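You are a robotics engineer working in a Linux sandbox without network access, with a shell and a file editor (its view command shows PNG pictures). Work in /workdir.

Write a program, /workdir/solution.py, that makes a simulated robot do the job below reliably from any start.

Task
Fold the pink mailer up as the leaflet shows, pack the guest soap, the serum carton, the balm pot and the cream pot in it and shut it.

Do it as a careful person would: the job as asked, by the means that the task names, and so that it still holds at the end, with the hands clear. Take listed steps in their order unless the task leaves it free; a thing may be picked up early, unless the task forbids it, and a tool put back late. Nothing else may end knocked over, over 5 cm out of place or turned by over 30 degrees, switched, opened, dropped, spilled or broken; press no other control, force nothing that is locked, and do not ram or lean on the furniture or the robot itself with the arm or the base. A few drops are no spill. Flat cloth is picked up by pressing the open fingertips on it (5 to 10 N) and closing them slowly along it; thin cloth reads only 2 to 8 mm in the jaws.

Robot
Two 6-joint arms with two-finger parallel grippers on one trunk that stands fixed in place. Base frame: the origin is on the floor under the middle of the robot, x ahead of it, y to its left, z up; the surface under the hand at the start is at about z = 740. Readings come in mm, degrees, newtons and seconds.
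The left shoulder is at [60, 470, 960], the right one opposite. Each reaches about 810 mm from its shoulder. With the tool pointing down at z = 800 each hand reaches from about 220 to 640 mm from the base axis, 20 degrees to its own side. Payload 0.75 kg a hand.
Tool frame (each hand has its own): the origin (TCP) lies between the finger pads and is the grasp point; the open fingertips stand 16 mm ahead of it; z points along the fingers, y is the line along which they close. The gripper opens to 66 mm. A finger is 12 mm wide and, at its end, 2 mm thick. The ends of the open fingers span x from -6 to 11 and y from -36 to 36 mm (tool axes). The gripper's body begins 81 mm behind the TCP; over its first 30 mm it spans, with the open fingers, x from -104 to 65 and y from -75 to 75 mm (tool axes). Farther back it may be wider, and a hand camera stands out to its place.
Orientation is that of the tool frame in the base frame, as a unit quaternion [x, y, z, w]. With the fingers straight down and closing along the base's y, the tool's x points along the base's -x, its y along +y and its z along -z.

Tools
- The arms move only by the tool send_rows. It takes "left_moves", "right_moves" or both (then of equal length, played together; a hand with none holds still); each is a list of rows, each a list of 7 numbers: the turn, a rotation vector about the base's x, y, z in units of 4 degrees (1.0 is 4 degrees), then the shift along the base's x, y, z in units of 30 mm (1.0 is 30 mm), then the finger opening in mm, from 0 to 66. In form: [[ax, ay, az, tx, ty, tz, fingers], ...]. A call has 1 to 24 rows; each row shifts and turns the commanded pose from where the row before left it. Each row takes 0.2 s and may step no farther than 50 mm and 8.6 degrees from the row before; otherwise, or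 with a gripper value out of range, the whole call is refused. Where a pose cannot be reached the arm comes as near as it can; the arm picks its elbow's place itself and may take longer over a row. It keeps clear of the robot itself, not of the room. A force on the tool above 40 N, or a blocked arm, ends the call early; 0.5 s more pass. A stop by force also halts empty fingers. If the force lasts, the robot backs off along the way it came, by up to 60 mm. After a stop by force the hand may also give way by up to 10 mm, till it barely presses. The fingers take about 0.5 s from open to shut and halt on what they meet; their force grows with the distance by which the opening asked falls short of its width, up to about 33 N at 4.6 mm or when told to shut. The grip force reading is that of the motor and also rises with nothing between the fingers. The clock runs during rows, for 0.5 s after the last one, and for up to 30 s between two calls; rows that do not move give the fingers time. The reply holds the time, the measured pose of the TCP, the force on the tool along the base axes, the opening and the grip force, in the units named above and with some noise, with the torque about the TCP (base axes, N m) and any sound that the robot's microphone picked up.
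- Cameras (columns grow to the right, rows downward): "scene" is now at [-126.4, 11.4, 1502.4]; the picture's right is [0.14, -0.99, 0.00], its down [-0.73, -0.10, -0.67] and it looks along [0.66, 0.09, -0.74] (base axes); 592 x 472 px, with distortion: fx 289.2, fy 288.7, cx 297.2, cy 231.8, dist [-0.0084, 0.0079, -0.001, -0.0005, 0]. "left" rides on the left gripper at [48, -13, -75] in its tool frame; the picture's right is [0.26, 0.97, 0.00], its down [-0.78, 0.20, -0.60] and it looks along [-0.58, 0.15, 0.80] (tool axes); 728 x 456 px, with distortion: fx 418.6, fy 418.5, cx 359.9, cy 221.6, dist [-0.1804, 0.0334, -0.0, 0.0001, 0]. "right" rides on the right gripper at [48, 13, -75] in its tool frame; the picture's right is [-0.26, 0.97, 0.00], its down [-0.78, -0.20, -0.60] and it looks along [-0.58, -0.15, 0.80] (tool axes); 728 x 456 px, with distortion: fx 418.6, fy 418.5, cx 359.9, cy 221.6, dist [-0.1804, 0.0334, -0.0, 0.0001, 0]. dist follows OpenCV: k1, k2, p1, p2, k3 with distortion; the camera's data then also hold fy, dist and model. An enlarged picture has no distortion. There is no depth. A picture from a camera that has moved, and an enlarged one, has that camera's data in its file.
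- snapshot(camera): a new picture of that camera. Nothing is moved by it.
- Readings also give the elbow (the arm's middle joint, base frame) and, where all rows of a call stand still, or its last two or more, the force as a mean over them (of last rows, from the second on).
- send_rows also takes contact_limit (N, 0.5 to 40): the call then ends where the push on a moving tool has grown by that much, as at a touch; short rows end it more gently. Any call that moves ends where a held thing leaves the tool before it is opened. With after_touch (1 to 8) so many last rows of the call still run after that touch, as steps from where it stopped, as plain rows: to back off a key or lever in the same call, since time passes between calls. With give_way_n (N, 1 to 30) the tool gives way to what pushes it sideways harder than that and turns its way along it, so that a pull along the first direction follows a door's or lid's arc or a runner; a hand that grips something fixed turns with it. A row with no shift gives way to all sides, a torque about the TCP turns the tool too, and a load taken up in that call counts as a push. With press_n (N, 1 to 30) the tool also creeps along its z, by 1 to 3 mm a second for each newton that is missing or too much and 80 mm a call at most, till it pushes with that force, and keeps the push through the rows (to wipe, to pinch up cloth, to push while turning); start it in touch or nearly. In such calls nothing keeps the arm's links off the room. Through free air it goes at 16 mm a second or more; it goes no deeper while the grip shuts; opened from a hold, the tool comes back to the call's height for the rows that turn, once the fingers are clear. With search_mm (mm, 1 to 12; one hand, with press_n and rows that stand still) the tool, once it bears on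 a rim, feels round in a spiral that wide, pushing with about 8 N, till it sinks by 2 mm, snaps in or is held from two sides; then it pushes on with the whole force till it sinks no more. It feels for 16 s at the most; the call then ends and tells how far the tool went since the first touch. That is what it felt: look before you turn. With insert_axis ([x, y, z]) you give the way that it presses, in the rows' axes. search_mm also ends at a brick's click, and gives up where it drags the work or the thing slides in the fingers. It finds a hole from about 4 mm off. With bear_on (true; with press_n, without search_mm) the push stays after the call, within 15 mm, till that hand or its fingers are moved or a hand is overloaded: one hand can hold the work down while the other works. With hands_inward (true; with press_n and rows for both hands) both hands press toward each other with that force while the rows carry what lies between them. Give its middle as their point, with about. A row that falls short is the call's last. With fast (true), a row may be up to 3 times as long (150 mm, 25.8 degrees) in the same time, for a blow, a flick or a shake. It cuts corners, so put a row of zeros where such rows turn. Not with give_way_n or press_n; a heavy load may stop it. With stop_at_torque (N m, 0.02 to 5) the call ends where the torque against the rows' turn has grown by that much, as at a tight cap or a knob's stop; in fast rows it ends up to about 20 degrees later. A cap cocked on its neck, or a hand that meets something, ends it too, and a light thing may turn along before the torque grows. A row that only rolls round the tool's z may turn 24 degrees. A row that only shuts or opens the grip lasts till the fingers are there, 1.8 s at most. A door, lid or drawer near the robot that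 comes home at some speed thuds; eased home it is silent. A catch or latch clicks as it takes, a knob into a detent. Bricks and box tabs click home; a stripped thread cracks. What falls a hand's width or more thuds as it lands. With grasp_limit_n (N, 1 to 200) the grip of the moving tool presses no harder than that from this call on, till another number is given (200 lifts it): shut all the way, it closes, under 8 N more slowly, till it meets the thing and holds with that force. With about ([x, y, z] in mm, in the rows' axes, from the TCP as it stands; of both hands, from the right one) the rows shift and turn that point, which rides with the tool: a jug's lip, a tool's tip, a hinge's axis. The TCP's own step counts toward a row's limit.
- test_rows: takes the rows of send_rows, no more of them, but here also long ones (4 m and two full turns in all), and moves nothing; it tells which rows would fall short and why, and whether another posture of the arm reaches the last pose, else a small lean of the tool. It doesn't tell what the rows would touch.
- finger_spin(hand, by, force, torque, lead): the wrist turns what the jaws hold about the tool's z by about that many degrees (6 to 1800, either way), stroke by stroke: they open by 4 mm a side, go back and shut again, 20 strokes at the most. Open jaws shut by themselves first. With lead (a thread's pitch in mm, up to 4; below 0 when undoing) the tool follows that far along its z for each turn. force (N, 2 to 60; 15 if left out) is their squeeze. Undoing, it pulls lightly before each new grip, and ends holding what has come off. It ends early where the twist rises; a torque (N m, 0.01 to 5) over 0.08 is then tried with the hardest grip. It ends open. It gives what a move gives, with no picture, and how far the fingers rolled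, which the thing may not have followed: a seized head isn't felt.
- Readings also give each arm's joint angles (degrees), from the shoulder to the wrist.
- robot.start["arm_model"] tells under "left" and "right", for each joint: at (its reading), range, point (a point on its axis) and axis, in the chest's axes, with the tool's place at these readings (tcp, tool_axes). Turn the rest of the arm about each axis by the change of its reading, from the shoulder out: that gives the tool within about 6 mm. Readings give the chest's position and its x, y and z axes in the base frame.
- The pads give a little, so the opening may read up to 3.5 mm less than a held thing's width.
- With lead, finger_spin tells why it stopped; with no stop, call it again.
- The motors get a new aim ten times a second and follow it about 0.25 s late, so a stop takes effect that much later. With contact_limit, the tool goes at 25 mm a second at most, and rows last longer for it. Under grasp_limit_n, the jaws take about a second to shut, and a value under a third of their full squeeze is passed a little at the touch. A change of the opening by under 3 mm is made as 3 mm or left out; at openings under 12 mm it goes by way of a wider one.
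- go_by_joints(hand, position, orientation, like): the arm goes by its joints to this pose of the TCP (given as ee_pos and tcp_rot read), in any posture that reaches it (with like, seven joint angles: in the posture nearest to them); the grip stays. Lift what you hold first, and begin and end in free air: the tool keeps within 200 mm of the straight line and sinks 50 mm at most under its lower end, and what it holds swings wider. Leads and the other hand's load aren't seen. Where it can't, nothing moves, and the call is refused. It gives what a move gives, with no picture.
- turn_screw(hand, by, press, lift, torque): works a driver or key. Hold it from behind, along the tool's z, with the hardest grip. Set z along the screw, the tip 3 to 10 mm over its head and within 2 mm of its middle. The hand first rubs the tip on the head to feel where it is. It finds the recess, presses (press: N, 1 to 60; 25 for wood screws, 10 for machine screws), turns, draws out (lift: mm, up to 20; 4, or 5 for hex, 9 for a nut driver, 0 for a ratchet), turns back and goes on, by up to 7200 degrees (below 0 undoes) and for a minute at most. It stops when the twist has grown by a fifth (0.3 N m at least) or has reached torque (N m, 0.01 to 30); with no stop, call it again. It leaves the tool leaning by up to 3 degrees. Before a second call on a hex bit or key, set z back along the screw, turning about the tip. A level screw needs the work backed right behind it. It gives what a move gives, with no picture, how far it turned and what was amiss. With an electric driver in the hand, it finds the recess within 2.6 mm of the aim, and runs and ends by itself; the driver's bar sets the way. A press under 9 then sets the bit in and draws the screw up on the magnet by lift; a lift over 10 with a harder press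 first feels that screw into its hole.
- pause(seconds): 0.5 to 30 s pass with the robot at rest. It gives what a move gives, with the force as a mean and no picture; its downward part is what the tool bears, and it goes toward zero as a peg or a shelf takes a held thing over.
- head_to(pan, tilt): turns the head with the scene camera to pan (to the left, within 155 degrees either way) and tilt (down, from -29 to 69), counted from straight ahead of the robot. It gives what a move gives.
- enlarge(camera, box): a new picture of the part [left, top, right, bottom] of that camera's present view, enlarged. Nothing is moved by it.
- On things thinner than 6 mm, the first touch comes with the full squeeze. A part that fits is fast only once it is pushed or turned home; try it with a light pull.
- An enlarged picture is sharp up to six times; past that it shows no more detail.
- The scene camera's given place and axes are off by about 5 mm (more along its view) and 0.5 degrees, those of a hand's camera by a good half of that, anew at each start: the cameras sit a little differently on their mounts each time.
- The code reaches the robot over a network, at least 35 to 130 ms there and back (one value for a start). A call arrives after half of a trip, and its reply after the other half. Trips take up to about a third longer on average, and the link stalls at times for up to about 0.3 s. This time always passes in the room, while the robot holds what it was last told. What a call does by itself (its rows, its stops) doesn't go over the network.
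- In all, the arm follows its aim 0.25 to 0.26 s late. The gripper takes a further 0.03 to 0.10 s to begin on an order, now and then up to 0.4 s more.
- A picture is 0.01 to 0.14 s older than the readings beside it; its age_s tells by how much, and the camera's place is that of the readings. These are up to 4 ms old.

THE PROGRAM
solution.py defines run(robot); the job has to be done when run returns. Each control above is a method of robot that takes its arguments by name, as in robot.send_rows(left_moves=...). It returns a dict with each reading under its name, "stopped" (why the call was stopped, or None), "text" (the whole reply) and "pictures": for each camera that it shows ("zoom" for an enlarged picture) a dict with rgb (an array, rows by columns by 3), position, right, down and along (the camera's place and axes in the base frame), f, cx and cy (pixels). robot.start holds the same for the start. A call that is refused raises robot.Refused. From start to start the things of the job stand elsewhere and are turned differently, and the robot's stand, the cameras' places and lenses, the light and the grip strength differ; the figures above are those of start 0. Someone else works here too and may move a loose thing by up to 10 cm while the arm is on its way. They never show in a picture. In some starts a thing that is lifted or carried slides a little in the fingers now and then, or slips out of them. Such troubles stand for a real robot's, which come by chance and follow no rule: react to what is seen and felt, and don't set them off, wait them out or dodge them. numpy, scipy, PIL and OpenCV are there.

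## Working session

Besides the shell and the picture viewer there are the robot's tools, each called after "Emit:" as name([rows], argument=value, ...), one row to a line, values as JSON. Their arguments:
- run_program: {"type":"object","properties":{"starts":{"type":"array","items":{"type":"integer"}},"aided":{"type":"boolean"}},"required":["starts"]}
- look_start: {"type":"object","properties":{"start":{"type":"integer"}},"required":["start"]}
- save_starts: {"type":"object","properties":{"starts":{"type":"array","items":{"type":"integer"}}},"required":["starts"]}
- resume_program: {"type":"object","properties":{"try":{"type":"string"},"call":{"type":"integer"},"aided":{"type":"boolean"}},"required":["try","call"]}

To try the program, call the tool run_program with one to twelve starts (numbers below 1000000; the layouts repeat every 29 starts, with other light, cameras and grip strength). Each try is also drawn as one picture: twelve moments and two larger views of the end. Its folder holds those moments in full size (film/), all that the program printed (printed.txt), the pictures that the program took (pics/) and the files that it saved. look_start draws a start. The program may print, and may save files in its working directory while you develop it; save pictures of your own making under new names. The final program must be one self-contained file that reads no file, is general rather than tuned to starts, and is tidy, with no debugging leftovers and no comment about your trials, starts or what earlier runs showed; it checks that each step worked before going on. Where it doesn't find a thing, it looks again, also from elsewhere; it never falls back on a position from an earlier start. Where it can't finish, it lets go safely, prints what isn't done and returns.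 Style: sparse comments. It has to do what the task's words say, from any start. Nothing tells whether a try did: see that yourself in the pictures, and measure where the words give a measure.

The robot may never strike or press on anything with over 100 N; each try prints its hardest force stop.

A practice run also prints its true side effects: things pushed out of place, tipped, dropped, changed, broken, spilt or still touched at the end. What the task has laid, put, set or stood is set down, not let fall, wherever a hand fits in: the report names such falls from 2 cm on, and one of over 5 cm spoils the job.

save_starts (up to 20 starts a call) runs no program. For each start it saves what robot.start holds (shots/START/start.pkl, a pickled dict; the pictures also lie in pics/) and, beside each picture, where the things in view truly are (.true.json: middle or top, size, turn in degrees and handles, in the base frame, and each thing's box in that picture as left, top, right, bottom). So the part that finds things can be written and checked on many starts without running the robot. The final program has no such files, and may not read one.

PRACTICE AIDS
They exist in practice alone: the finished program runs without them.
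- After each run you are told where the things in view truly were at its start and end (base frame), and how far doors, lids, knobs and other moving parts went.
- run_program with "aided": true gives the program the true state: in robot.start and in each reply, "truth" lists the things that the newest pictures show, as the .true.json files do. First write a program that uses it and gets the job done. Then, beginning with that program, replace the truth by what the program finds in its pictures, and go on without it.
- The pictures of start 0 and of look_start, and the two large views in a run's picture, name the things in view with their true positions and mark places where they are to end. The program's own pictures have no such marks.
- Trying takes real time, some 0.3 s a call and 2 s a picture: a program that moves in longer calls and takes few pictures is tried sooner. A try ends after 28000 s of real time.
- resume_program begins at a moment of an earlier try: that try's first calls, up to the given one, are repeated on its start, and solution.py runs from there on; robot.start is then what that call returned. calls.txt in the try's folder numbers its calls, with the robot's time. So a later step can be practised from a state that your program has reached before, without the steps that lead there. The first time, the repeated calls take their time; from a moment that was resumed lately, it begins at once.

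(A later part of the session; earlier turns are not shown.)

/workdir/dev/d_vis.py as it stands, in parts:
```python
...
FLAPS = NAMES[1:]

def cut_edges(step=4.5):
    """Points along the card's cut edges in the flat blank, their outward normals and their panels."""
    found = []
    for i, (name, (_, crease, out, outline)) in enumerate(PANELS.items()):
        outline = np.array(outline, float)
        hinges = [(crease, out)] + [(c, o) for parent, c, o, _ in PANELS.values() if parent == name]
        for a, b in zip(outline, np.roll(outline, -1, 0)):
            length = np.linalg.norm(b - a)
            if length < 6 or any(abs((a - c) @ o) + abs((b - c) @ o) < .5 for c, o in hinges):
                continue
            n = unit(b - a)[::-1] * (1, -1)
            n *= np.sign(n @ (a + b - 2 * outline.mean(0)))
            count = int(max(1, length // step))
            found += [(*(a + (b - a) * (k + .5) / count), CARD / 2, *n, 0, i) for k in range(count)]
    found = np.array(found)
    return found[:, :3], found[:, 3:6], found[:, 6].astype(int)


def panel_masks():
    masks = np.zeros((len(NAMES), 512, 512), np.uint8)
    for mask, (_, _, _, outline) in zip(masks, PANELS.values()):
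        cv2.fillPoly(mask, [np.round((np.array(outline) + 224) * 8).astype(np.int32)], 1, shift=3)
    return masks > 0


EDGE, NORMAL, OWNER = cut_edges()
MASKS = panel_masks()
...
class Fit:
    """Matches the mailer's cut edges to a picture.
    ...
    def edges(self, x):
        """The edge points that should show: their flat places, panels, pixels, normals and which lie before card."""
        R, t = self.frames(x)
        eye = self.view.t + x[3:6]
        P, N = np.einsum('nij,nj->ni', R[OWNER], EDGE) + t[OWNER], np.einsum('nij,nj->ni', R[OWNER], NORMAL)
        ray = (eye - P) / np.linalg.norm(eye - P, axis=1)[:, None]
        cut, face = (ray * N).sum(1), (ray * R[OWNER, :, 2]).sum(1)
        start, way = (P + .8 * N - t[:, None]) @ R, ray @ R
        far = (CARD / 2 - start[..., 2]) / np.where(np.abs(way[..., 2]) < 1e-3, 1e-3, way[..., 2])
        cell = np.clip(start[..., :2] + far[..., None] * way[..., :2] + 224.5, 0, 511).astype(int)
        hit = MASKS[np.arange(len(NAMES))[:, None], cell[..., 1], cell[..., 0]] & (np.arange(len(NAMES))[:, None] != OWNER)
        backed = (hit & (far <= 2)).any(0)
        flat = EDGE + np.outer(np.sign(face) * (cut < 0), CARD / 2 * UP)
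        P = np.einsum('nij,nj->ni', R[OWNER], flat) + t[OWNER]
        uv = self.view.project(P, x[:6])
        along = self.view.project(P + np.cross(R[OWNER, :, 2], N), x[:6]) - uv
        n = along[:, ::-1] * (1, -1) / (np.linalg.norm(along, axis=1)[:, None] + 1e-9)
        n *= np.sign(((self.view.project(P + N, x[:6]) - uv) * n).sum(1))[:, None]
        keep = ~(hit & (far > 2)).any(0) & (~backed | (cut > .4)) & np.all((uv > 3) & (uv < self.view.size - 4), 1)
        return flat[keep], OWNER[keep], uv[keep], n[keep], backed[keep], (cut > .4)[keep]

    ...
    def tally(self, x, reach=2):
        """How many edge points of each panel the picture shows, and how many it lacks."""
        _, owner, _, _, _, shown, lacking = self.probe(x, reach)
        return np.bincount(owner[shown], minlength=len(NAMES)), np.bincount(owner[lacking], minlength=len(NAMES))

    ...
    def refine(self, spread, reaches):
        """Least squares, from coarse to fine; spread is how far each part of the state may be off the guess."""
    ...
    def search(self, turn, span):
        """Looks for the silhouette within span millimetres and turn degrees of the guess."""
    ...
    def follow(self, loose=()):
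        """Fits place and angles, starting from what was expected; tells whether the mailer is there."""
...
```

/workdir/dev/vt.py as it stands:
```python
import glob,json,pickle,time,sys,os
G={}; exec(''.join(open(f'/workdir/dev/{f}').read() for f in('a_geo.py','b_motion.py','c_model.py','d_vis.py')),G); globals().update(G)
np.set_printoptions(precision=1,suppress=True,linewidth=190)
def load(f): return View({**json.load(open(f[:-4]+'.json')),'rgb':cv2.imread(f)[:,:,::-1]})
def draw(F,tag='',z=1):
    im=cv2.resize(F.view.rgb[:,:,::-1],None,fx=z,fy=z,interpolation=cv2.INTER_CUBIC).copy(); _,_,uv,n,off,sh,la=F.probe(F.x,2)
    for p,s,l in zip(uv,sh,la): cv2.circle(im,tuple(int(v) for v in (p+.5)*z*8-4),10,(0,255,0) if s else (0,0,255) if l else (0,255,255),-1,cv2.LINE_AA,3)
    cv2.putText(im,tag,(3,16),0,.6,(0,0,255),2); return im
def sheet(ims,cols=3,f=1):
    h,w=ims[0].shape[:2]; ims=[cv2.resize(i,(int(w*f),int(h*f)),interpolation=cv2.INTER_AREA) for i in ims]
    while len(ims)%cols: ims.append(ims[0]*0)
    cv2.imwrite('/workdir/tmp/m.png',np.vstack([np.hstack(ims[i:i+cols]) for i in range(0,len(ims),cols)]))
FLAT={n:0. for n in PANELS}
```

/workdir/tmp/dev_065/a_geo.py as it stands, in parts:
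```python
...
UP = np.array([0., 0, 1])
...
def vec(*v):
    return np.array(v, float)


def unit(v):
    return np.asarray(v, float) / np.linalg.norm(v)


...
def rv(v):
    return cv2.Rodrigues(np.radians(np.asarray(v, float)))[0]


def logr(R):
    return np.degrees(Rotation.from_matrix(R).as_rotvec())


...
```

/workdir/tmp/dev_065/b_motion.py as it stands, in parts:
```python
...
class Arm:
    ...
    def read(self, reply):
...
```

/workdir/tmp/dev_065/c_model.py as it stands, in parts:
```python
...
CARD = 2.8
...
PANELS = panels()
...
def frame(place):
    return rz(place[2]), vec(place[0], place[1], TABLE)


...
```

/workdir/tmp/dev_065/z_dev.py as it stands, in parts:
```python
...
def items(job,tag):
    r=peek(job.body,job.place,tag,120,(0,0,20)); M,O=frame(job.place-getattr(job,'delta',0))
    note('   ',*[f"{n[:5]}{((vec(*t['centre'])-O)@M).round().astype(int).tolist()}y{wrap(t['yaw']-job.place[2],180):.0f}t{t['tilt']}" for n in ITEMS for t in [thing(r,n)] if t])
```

```bash
cd /workdir/dev; python3 - <<'E'
s=open('d_vis.py').read()
s=s.replace("(P + .8 * N - t[:, None])","(P + 3.5 * N - t[:, None])").replace("backed = (hit & (far <= 2)).any(0)","backed = hit.any(0)").replace("keep = ~(hit & (far > 2)).any(0)","keep = ~(hit & (far > -4)).any(0)")
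open('d_vis.py','w').write(s)
E
cat > v2.py <<'E'
from vt import *
D=pickle.load(open('/workdir/tmp/d24.pkl','rb')); T={d['tag']:d for d in D}
# camera from the flat blank
d=T['041/73held']; F=Fit(load(d['file']),vec(383,-113.5,-120),FLAT); F.search(6,30); off=F.x[6:9]-vec(383,-113.5,-120); F.x[6:9]=F.guess[6:9]=vec(383,-113.5,-120); F.x[3:5]=-off[:2]
F.refine(np.r_[.6,.6,.6,7,7,7,np.zeros(20)],(14,10,6,4,2,2)); print(off,F.x[:6],F.spread[:6],[v.sum() for v in F.tally(F.x)]); CAM=F.x[:6].copy()
def view(d):
    v=load(d['file']); v.t=v.t+CAM[3:]; v.R=v.R@rv(CAM[:3]); return v
if __name__=='__main__':
  rng=np.random.default_rng(0); ims=[]; pick=sys.argv[1:]
  for d in D:
    if pick and not any(d['tag'].startswith(p) for p in pick): continue
    A={**FLAT,**d['angles']}; G={k:v+rng.normal()*(3 if v>3 else 0) for k,v in A.items()}
    t0=time.time(); F=Fit(view(d),vec(*d['place'])+rng.normal(size=3)*vec(4,4,1.5),G); ok=F.follow([k for k,v in A.items() if abs(v)>3]); sh,la=F.tally(F.x)
    bad=[f"{n}:{F.x[10+i]:.0f}/{d['now'][n]:.0f}±{F.spread[10+i]:.1f}" for i,n in enumerate(FLAPS) if n in d['now'] and abs(F.x[10+i]-d['now'][n])>max(2.5,2.5*F.spread[10+i])]
    e=F.x[6:9]-d['place']
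    if bad or not ok or np.abs(e).max()>2.5 or pick: print(d['tag'],ok,e,sh.sum(),la.sum(),f't{F.x[9]:.1f}',*bad,round(time.time()-t0,1))
    if pick: ims.append(draw(F,d['tag']))
  if ims: sheet(ims)
E
OMP_NUM_THREADS=1 python3 v2.py
```

```text
[  4. -16.   0.] [ 0.1 -0.6 -0.3  0.1  0.5 -5.6] [0.1 0.1 0.1 1.1 2.  1.6] [np.int64(227), np.int64(2)]
041/116front True [ 1.5 -0.3  0.2] 156 0 t1.4 front:90/87±0.7 back:0/3±1.1 0.1
043/132130 True [ 0.   0.4 -0.2] 205 0 t-1.1 lid:-4/9±1.0 0.2
044/182top True [-0.7  1.8  0.1] 88 0 t-0.2 right front ear:171/168±0.8 0.1
046/251hooked True [-0.4  0.7 -0.2] 215 2 t-0.0 left back ear:90/82±0.8 0.2
046/263pass1 True [ 0.2 -0.1 -0.2] 110 1 t-0.5 left front ear:79/85±1.2 0.1
048/252hooked True [-0.4  0.6 -0.5] 220 3 t-0.1 left back ear:90/82±0.8 0.1
058/281rolled False [ 2.4 -1.  -0.7] 13 0 t0.0 0.1
058/284shut False [1.2 3.6 0.1] 17 0 t0.0 0.1
058/286rocked False [ 3.6 -3.5 -2.1] 20 0 t0.0 0.1
058/291pressed False [-0.4  0.2  1.5] 24 1 t-0.0 0.1
058/303slid True [ 1.   0.1 -0.1] 136 5 t-0.1 right back ear:92/85±0.5 0.1
059/336shut False [-1.2 -3.1 -0.3] 22 2 t-0.0 0.1
059/338rocked True [ 3.5 -1.3  1.7] 29 1 t-0.0 0.1
059/346pressed True [ 1.6 -1.  -0.5] 51 13 t0.1 right outer:86/90±0.9 0.1
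059/360free True [-0.5  0.2  0.1] 150 7 t-0.1 right back ear:84/90±0.9 0.5
061/374round True [ 3.3 -1.  -0.6] 76 4 t0.0 0.1
061/380rw True [-1.9  0.9 -0.7] 109 1 t0.0 front:92/89±1.2 0.1
062/426guest True [ 0.9 -0.2 -0.1] 86 1 t0.0 left front ear:80/90±1.1 0.1
062/458balm True [ 6.4  0.3 -0.4] 103 7 t-0.0 front:84/90±1.6 right outer:87/90±1.0 0.3
062/474packed True [ 0.6 -0.3 -0.4] 177 2 t0.2 right back ear:84/90±0.6 0.3
064/517creased True [ 1.6 -0.2  0.2] 90 11 t0.0 tuck:31/42±2.4 left wing:97/94±0.6 0.1
064/522half True [ 4.6 -1.   0.3] 48 2 t0.0 0.1
064/526over True [ 3.7 -0.5 -0.4] 77 3 t-0.1 0.1
065/524half True [ 0.6 -0.4  0.2] 73 2 t-0.0 left wing:88/94±1.5 right back ear:83/90±0.8 0.1
065/526in True [ 3.5 -0.5 -0.2] 42 2 t-0.0 0.1
065/528over True [-1.  -0.2  0. ] 41 3 t-0.0 front:92/89±1.0 0.2
065/530down True [ 3.9  1.9 -1. ] 37 6 t0.0 0.3
065/533end True [ 2.7  0.2 -0.7] 93 18 t0.0 back:107/91±6.3 left top:112/91±7.0 1.0
065/538later True [ 2.4  0.1 -0.7] 88 5 t0.1 left front ear:80/90±1.3 0.3
```

```bash
cd /workdir/dev; OMP_NUM_THREADS=1 python3 v2.py 046/251 062/426 064/517 065/533 062/458 048/256 | tail -6
```

```text
046/251hooked True [-0.4  0.8 -0.2] 215 2 t-0.1 left back ear:90/82±0.8 0.2
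048/256flicked True [ 0.   0.5 -0.4] 266 5 t-0.4 0.0
062/426guest True [ 0.6 -0.4 -0.1] 93 1 t-0.0 left front ear:79/90±1.1 0.3
062/458balm True [ 0.5 -0.1 -0.5] 74 1 t-0.1 0.0
064/517creased True [ 1.7 -0.2  0.2] 91 11 t0.0 tuck:30/42±2.3 left wing:97/94±0.6 right front ear:83/90±0.8 0.3
065/533end True [ 2.3  0.3 -0.7] 60 2 t0.0 0.0
```

View /workdir/tmp/m.png

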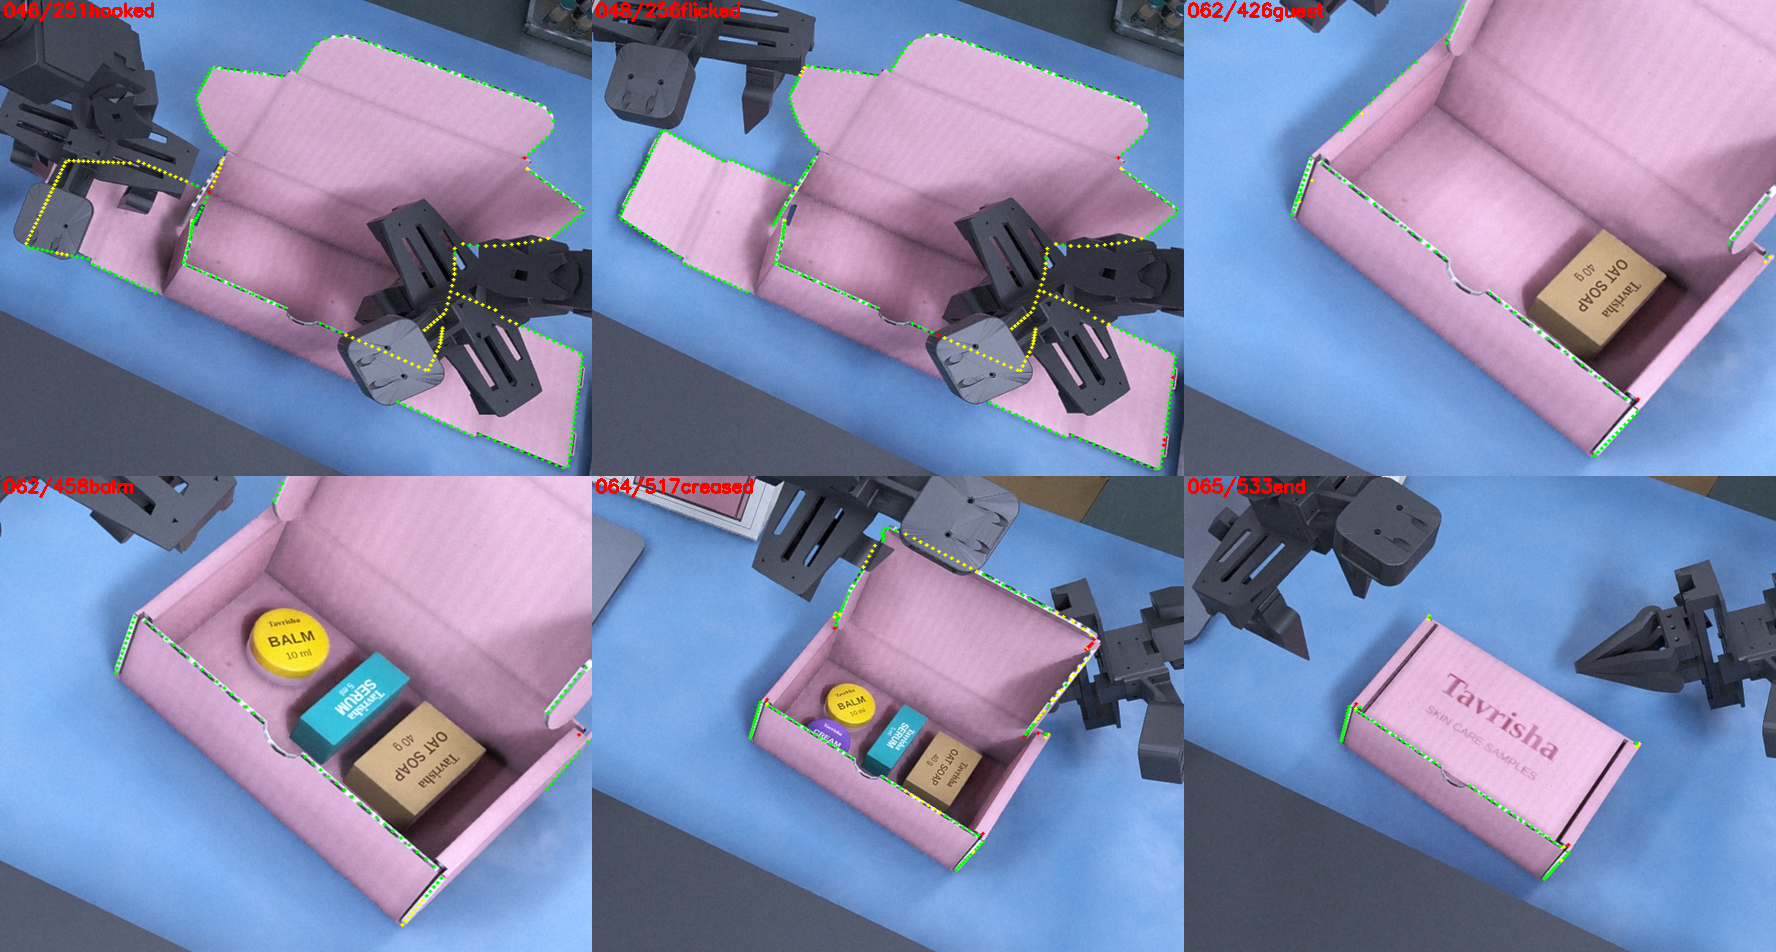

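```bash
cd /workdir/dev; python3 - <<'E'
s=open('d_vis.py').read()
a=s.index("def cut_edges"); b=s.index("def panel_masks")
s=s[:a]+'''def panel_edges():
    """Points along the panels' edges in the flat blank, their outward normals, their panels and which are creases."""
    found = []
    for i, (name, (parent, crease, out, outline)) in enumerate(PANELS.items()):
        outline = np.array(outline, float)
        hinges = [(c, o) for other, (p, c, o, _) in PANELS.items() if p and name in (p, other)]
        for a, b in zip(outline, np.roll(outline, -1, 0)):
            bent = any(abs((a - c) @ o) + abs((b - c) @ o) < .5 for c, o in hinges)
            n = unit(b - a)[::-1] * (1, -1)
            n *= np.sign(n @ (a + b - 2 * outline.mean(0)))
            count = int(np.linalg.norm(b - a) // (8 if bent else 4.5))
            found += [(*(a + (b - a) * (k + .5) / count), CARD / 2, *n, 0, i, bent) for k in range(count)]
    found = np.array(found)
    return found[:, :3], found[:, 3:6], found[:, 6].astype(int), found[:, 7] > 0


'''+s[b:]
s=s.replace("EDGE, NORMAL, OWNER = cut_edges()","EDGE, NORMAL, OWNER, BENT = panel_edges()")
s=s.replace('''        flat = EDGE + np.outer(np.sign(face) * (cut < 0), CARD / 2 * UP)
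''','''        flat = EDGE + np.outer(np.sign(face) * (cut < 0), CARD / 2 * UP) + .5 * BENT[:, None] * NORMAL
        cut = (cut > .4) & ~BENT
''').replace("(~backed | (cut > .4))","(~backed | cut)").replace("backed[keep], (cut > .4)[keep]","backed[keep], cut[keep]")
open('d_vis.py','w').write(s)
E
OMP_NUM_THREADS=1 python3 v2.py;  OMP_NUM_THREADS=1 python3 v2.py 059/348 061/388 064/517 065/533 062/474 044/146 >/dev/null
```

```text
[  4. -16.   0.] [ 0.1 -0.6 -0.3  0.2  0.6 -5.6] [0.1 0.1 0.1 1.1 2.  1.6] [np.int64(232), np.int64(2)]
041/116front True [ 1.5 -0.3  0.2] 199 0 t1.4 front:90/87±0.6 back:0/3±1.1 0.1
043/132130 True [ 0.2  0.4 -0.2] 280 0 t-1.1 lid:-3/9±0.9 0.2
044/182top True [-0.4  1.4  0.1] 123 0 t-0.4 right front ear:171/168±0.8 0.1
046/251hooked True [-0.4  0.7 -0.2] 265 5 t-0.0 left back ear:90/82±0.8 0.3
046/263pass1 True [ 0.2 -0.1 -0.2] 149 1 t-0.5 left front ear:79/85±1.2 0.1
048/252hooked True [-0.5  0.6 -0.5] 269 5 t-0.1 left back ear:90/82±0.8 0.1
049/263pass1 True [ 0.4  0.5 -0.7] 101 1 t0.0 back:73/84±2.5 0.1
058/286rocked True [ 3.1 -0.6 -1.7] 44 4 t0.0 left outer:94/90±1.4 0.3
058/293ld True [-0.2  0.5 -0. ] 280 3 t-0.5 left front ear:86/90±0.5 left outer:87/90±0.4 0.4
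058/303slid True [ 0.9  0.1 -0.1] 185 6 t-0.1 right back ear:92/85±0.5 0.1
059/346pressed True [-0.1 -1.1 -0.5] 106 2 t0.0 back:85/89±1.7 0.1
059/360free True [ 0.6 -0.2  0.1] 252 9 t0.2 right back ear:84/90±0.9 0.4
062/426guest True [ 0.3 -0.6 -0.1] 194 1 t-0.0 left front ear:79/90±0.9 0.0
062/458balm True [ 0.  -0.6 -0.3] 179 1 t-0.0 right outer:87/90±0.4 0.6
062/472cream True [-0.  -0.7 -0.4] 162 1 t0.0 right outer:87/90±0.4 0.4
062/474packed True [ 0.2 -0.5 -0.2] 287 3 t0.0 right outer:87/90±0.3 0.4
064/504backed True [-0.4 -0.4  0. ] 177 9 t0.0 right front ear:82/90±0.9 0.0
064/517creased True [-0.3 -0.6  0. ] 174 3 t0.0 tuck:47/42±0.9 0.1
065/524half True [ 0.9 -0.2  0.3] 179 2 t0.0 back:84/91±0.6 lid:45/36±1.2 left wing:86/94±1.2 right back ear:83/90±0.6 0.0
065/530down True [ 0.4 -4.2 -0.8] 108 1 t0.1 left outer:84/90±0.6 0.1
065/538later True [ 0.8  0.2 -0.7] 213 3 t0.0 left front ear:79/90±1.0 0.4
```

View /workdir/tmp/m.png

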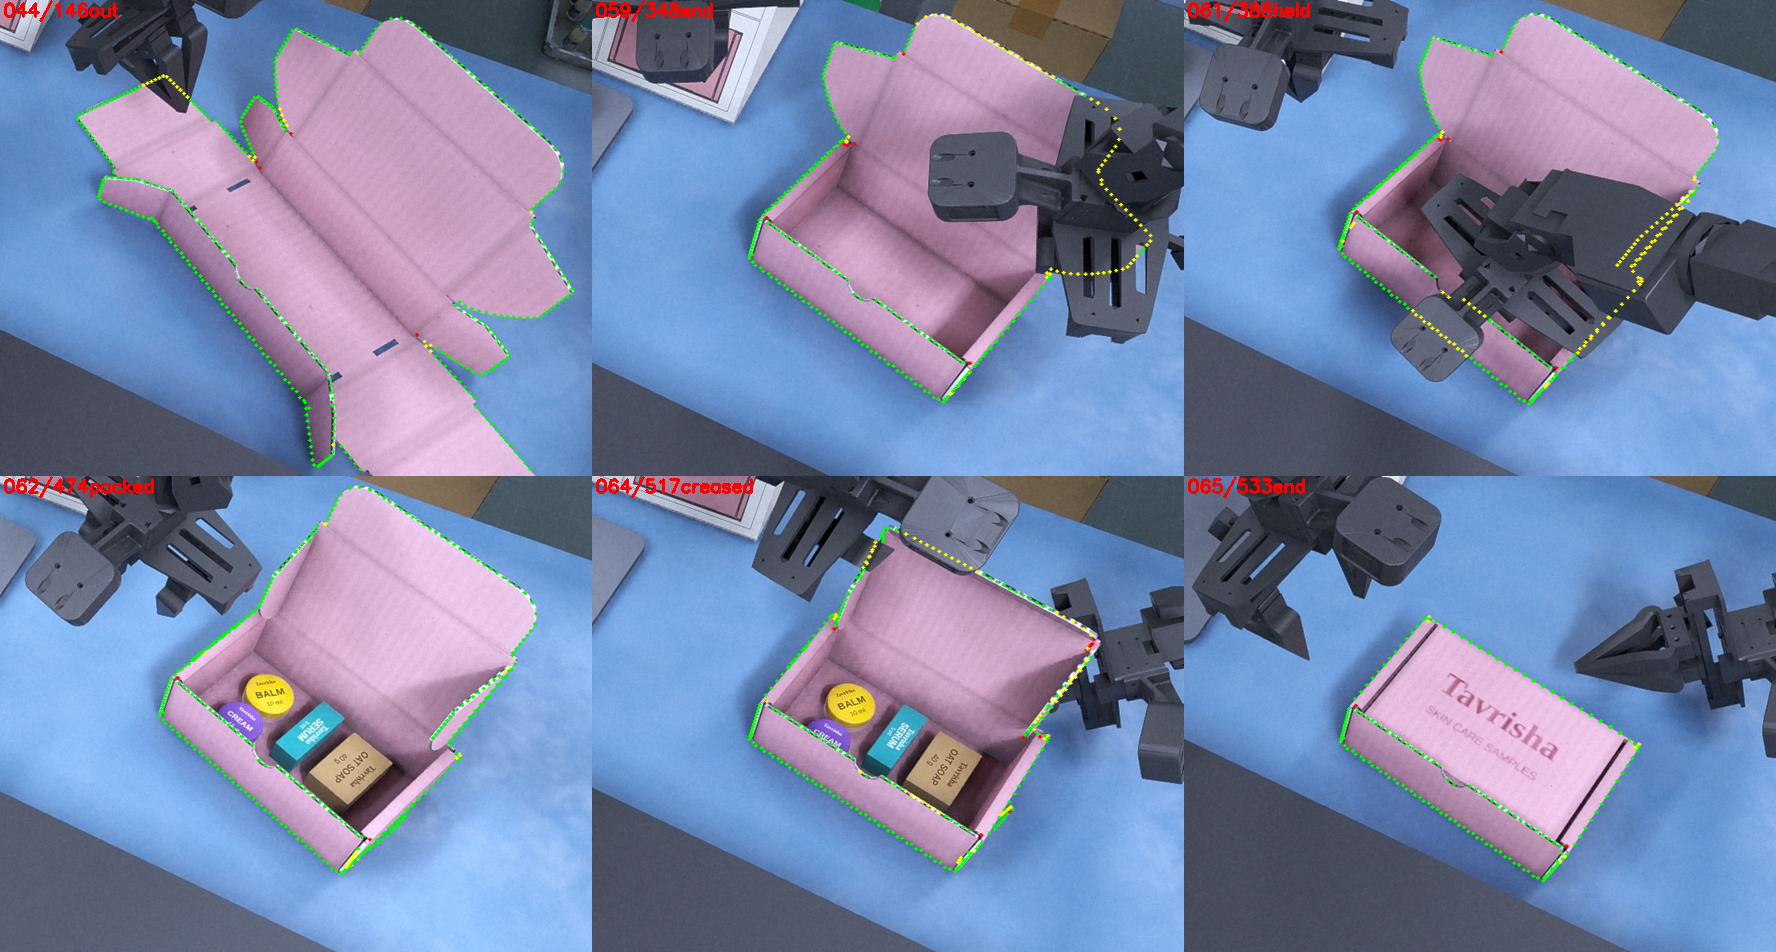

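```bash
cd /workdir/dev; cat >> d_vis.py <<'E'


def camera_over_blank(view, place):
    """The camera's pose in the frame of the flat blank and the weight of that finding; None if it isn't seen."""
    fit = Fit(view, place, dict.fromkeys(FLAPS, 0))
    fit.search(12, 90)
    fit.refine(np.r_[5, 5, 5, 30, 30, 30, np.zeros(20)], (16, 12, 8, 5, 3, 2, 2))
    shown, lacking = fit.tally(fit.x)
    if shown.sum() < 60 or lacking.sum() > .15 * shown.sum():
        return None
    M, origin = frame(fit.x[6:9])
    axes = np.eye(6)
    axes[3:, 3:] = M
    return (view.t + fit.x[3:6] - origin) @ M, M.T @ view.R @ rv(fit.x[:3]), axes.T @ fit.info @ axes
E
cat > v3.py <<'E'
from vt import *
O={}; exec(''.join(open(f'/workdir/dev/{f}').read() for f in('a_geo.py','b_motion.py','c_model.py','old/d_vis_v1.py')),O)
print([l for l in open(glob.glob('/workdir/runs/026*/out.txt')[0])][2:6])
place=vec(383,-114,-120); ims=[]
np.set_printoptions(precision=2)
for f in sorted(glob.glob('/workdir/runs/026*/pics/*left.png')+glob.glob('/workdir/runs/026*/pics/*right.png')):
    if os.path.basename(f).startswith('000'): continue
    v=load(f); t0=time.time(); a=camera_over_blank(v,place); t1=time.time()-t0
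    w=O['View']({**json.load(open(f[:-4]+'.json')),'rgb':v.rgb}); M,o=frame(place); b=O['fit_blank'](w,(w.t-o)@M,M.T@w.R)
    print(os.path.basename(f),None if a is None or b is None else (a[0]-b[0],logr(b[1].T@a[1]),np.sqrt(np.diag(np.linalg.inv(a[2])))[2:4],np.sqrt(np.diag(np.linalg.inv(b[2])))[2:4]),a is None,b is None,round(t1,1))
E
OMP_NUM_THREADS=1 python3 v3.py | sed 's/array//g'
```

```text
['22 loc  | [378.0, -112.0, 742.0] -114.0 t0 l: miss[ 2.  -0.1 -1.4] F[ 0.  0. -1.] g0 r: miss[ 2.6  0.7 -0.5] F[ 1.  0. -2.] g0\n', '24 loc  | [378.0, -112.0, 742.0] -114.0 t0\n', "cal 12 0.752959366266663 {'left': ([ 0.32,  0.41, -0.06,  1.48,  2.23, -2.53, -0.65,  1.35, -3.79,  0.1 ,  0.23,  0.13]), 'right': ([ 1.64,  0.06, -0.03, -2.37, -1.64, -4.56, -2.02,  2.55,  0.5 , -0.08,  0.13,  0.01])} [ 379.26 -108.94 -113.11]\n", 'delta [1.56 2.88 0.27]\n']
033_left.png (([ 0.13, -0.57, -1.7 ]), ([-0.03, -0.16,  0.05]), ([0.1 , 1.93]), ([0.07, 1.27])) False False 0.0
035_left.png (([-2.76,  0.55, -1.86]), ([ 0.27, -0.16,  0.02]), ([0.06, 1.96]), ([0.05, 0.78])) False False 0.0
037_left.png (([-0.49,  0.09, -1.94]), ([ 0.05, -0.1 ,  0.03]), ([0.07, 1.37]), ([0.05, 0.81])) False False 0.0
040_left.png (([ 0.81,  0.33, -1.57]), ([-0.02,  0.11,  0.05]), ([0.07, 2.15]), ([0.06, 0.65])) False False 0.0
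042_left.png (([ 1.02,  0.44, -0.49]), ([ 0.07, -0.11, -0.03]), ([0.06, 1.68]), ([0.05, 1.08])) False False 0.0
045_left.png (([ 0.8 ,  0.63, -0.71]), ([-0.08, -0.1 ,  0.02]), ([0.08, 1.06]), ([0.06, 0.68])) False False 0.0
051_right.png (([ 0.77, -0.37, -0.47]), ([0.05, 0.08, 0.03]), ([0.08, 1.18]), ([0.06, 0.76])) False False 0.0
053_right.png (([-0.01,  0.11, -0.66]), ([-0.02,  0.03, -0.01]), ([0.06, 0.89]), ([0.05, 0.56])) False False 0.0
056_right.png (([-0.75, -0.82, -0.95]), ([-0.1 ,  0.11, -0.01]), ([0.08, 1.03]), ([0.05, 0.7 ])) False False 0.0
059_right.png (([-1.14, -0.15, -0.83]), ([ 0.09, -0.09, -0.02]), ([0.07, 1.08]), ([0.05, 0.71])) False False 0.0
061_right.png (([-0.32,  0.37, -0.54]), ([-0.05, -0.  ,  0.02]), ([0.11, 0.57]), ([0.1 , 0.46])) False False 0.0
064_right.png (([ 0.83,  0.03, -0.63]), ([-0.04, -0.12, -0.06]), ([0.08, 1.17]), ([0.07, 0.86])) False False 0.0
```

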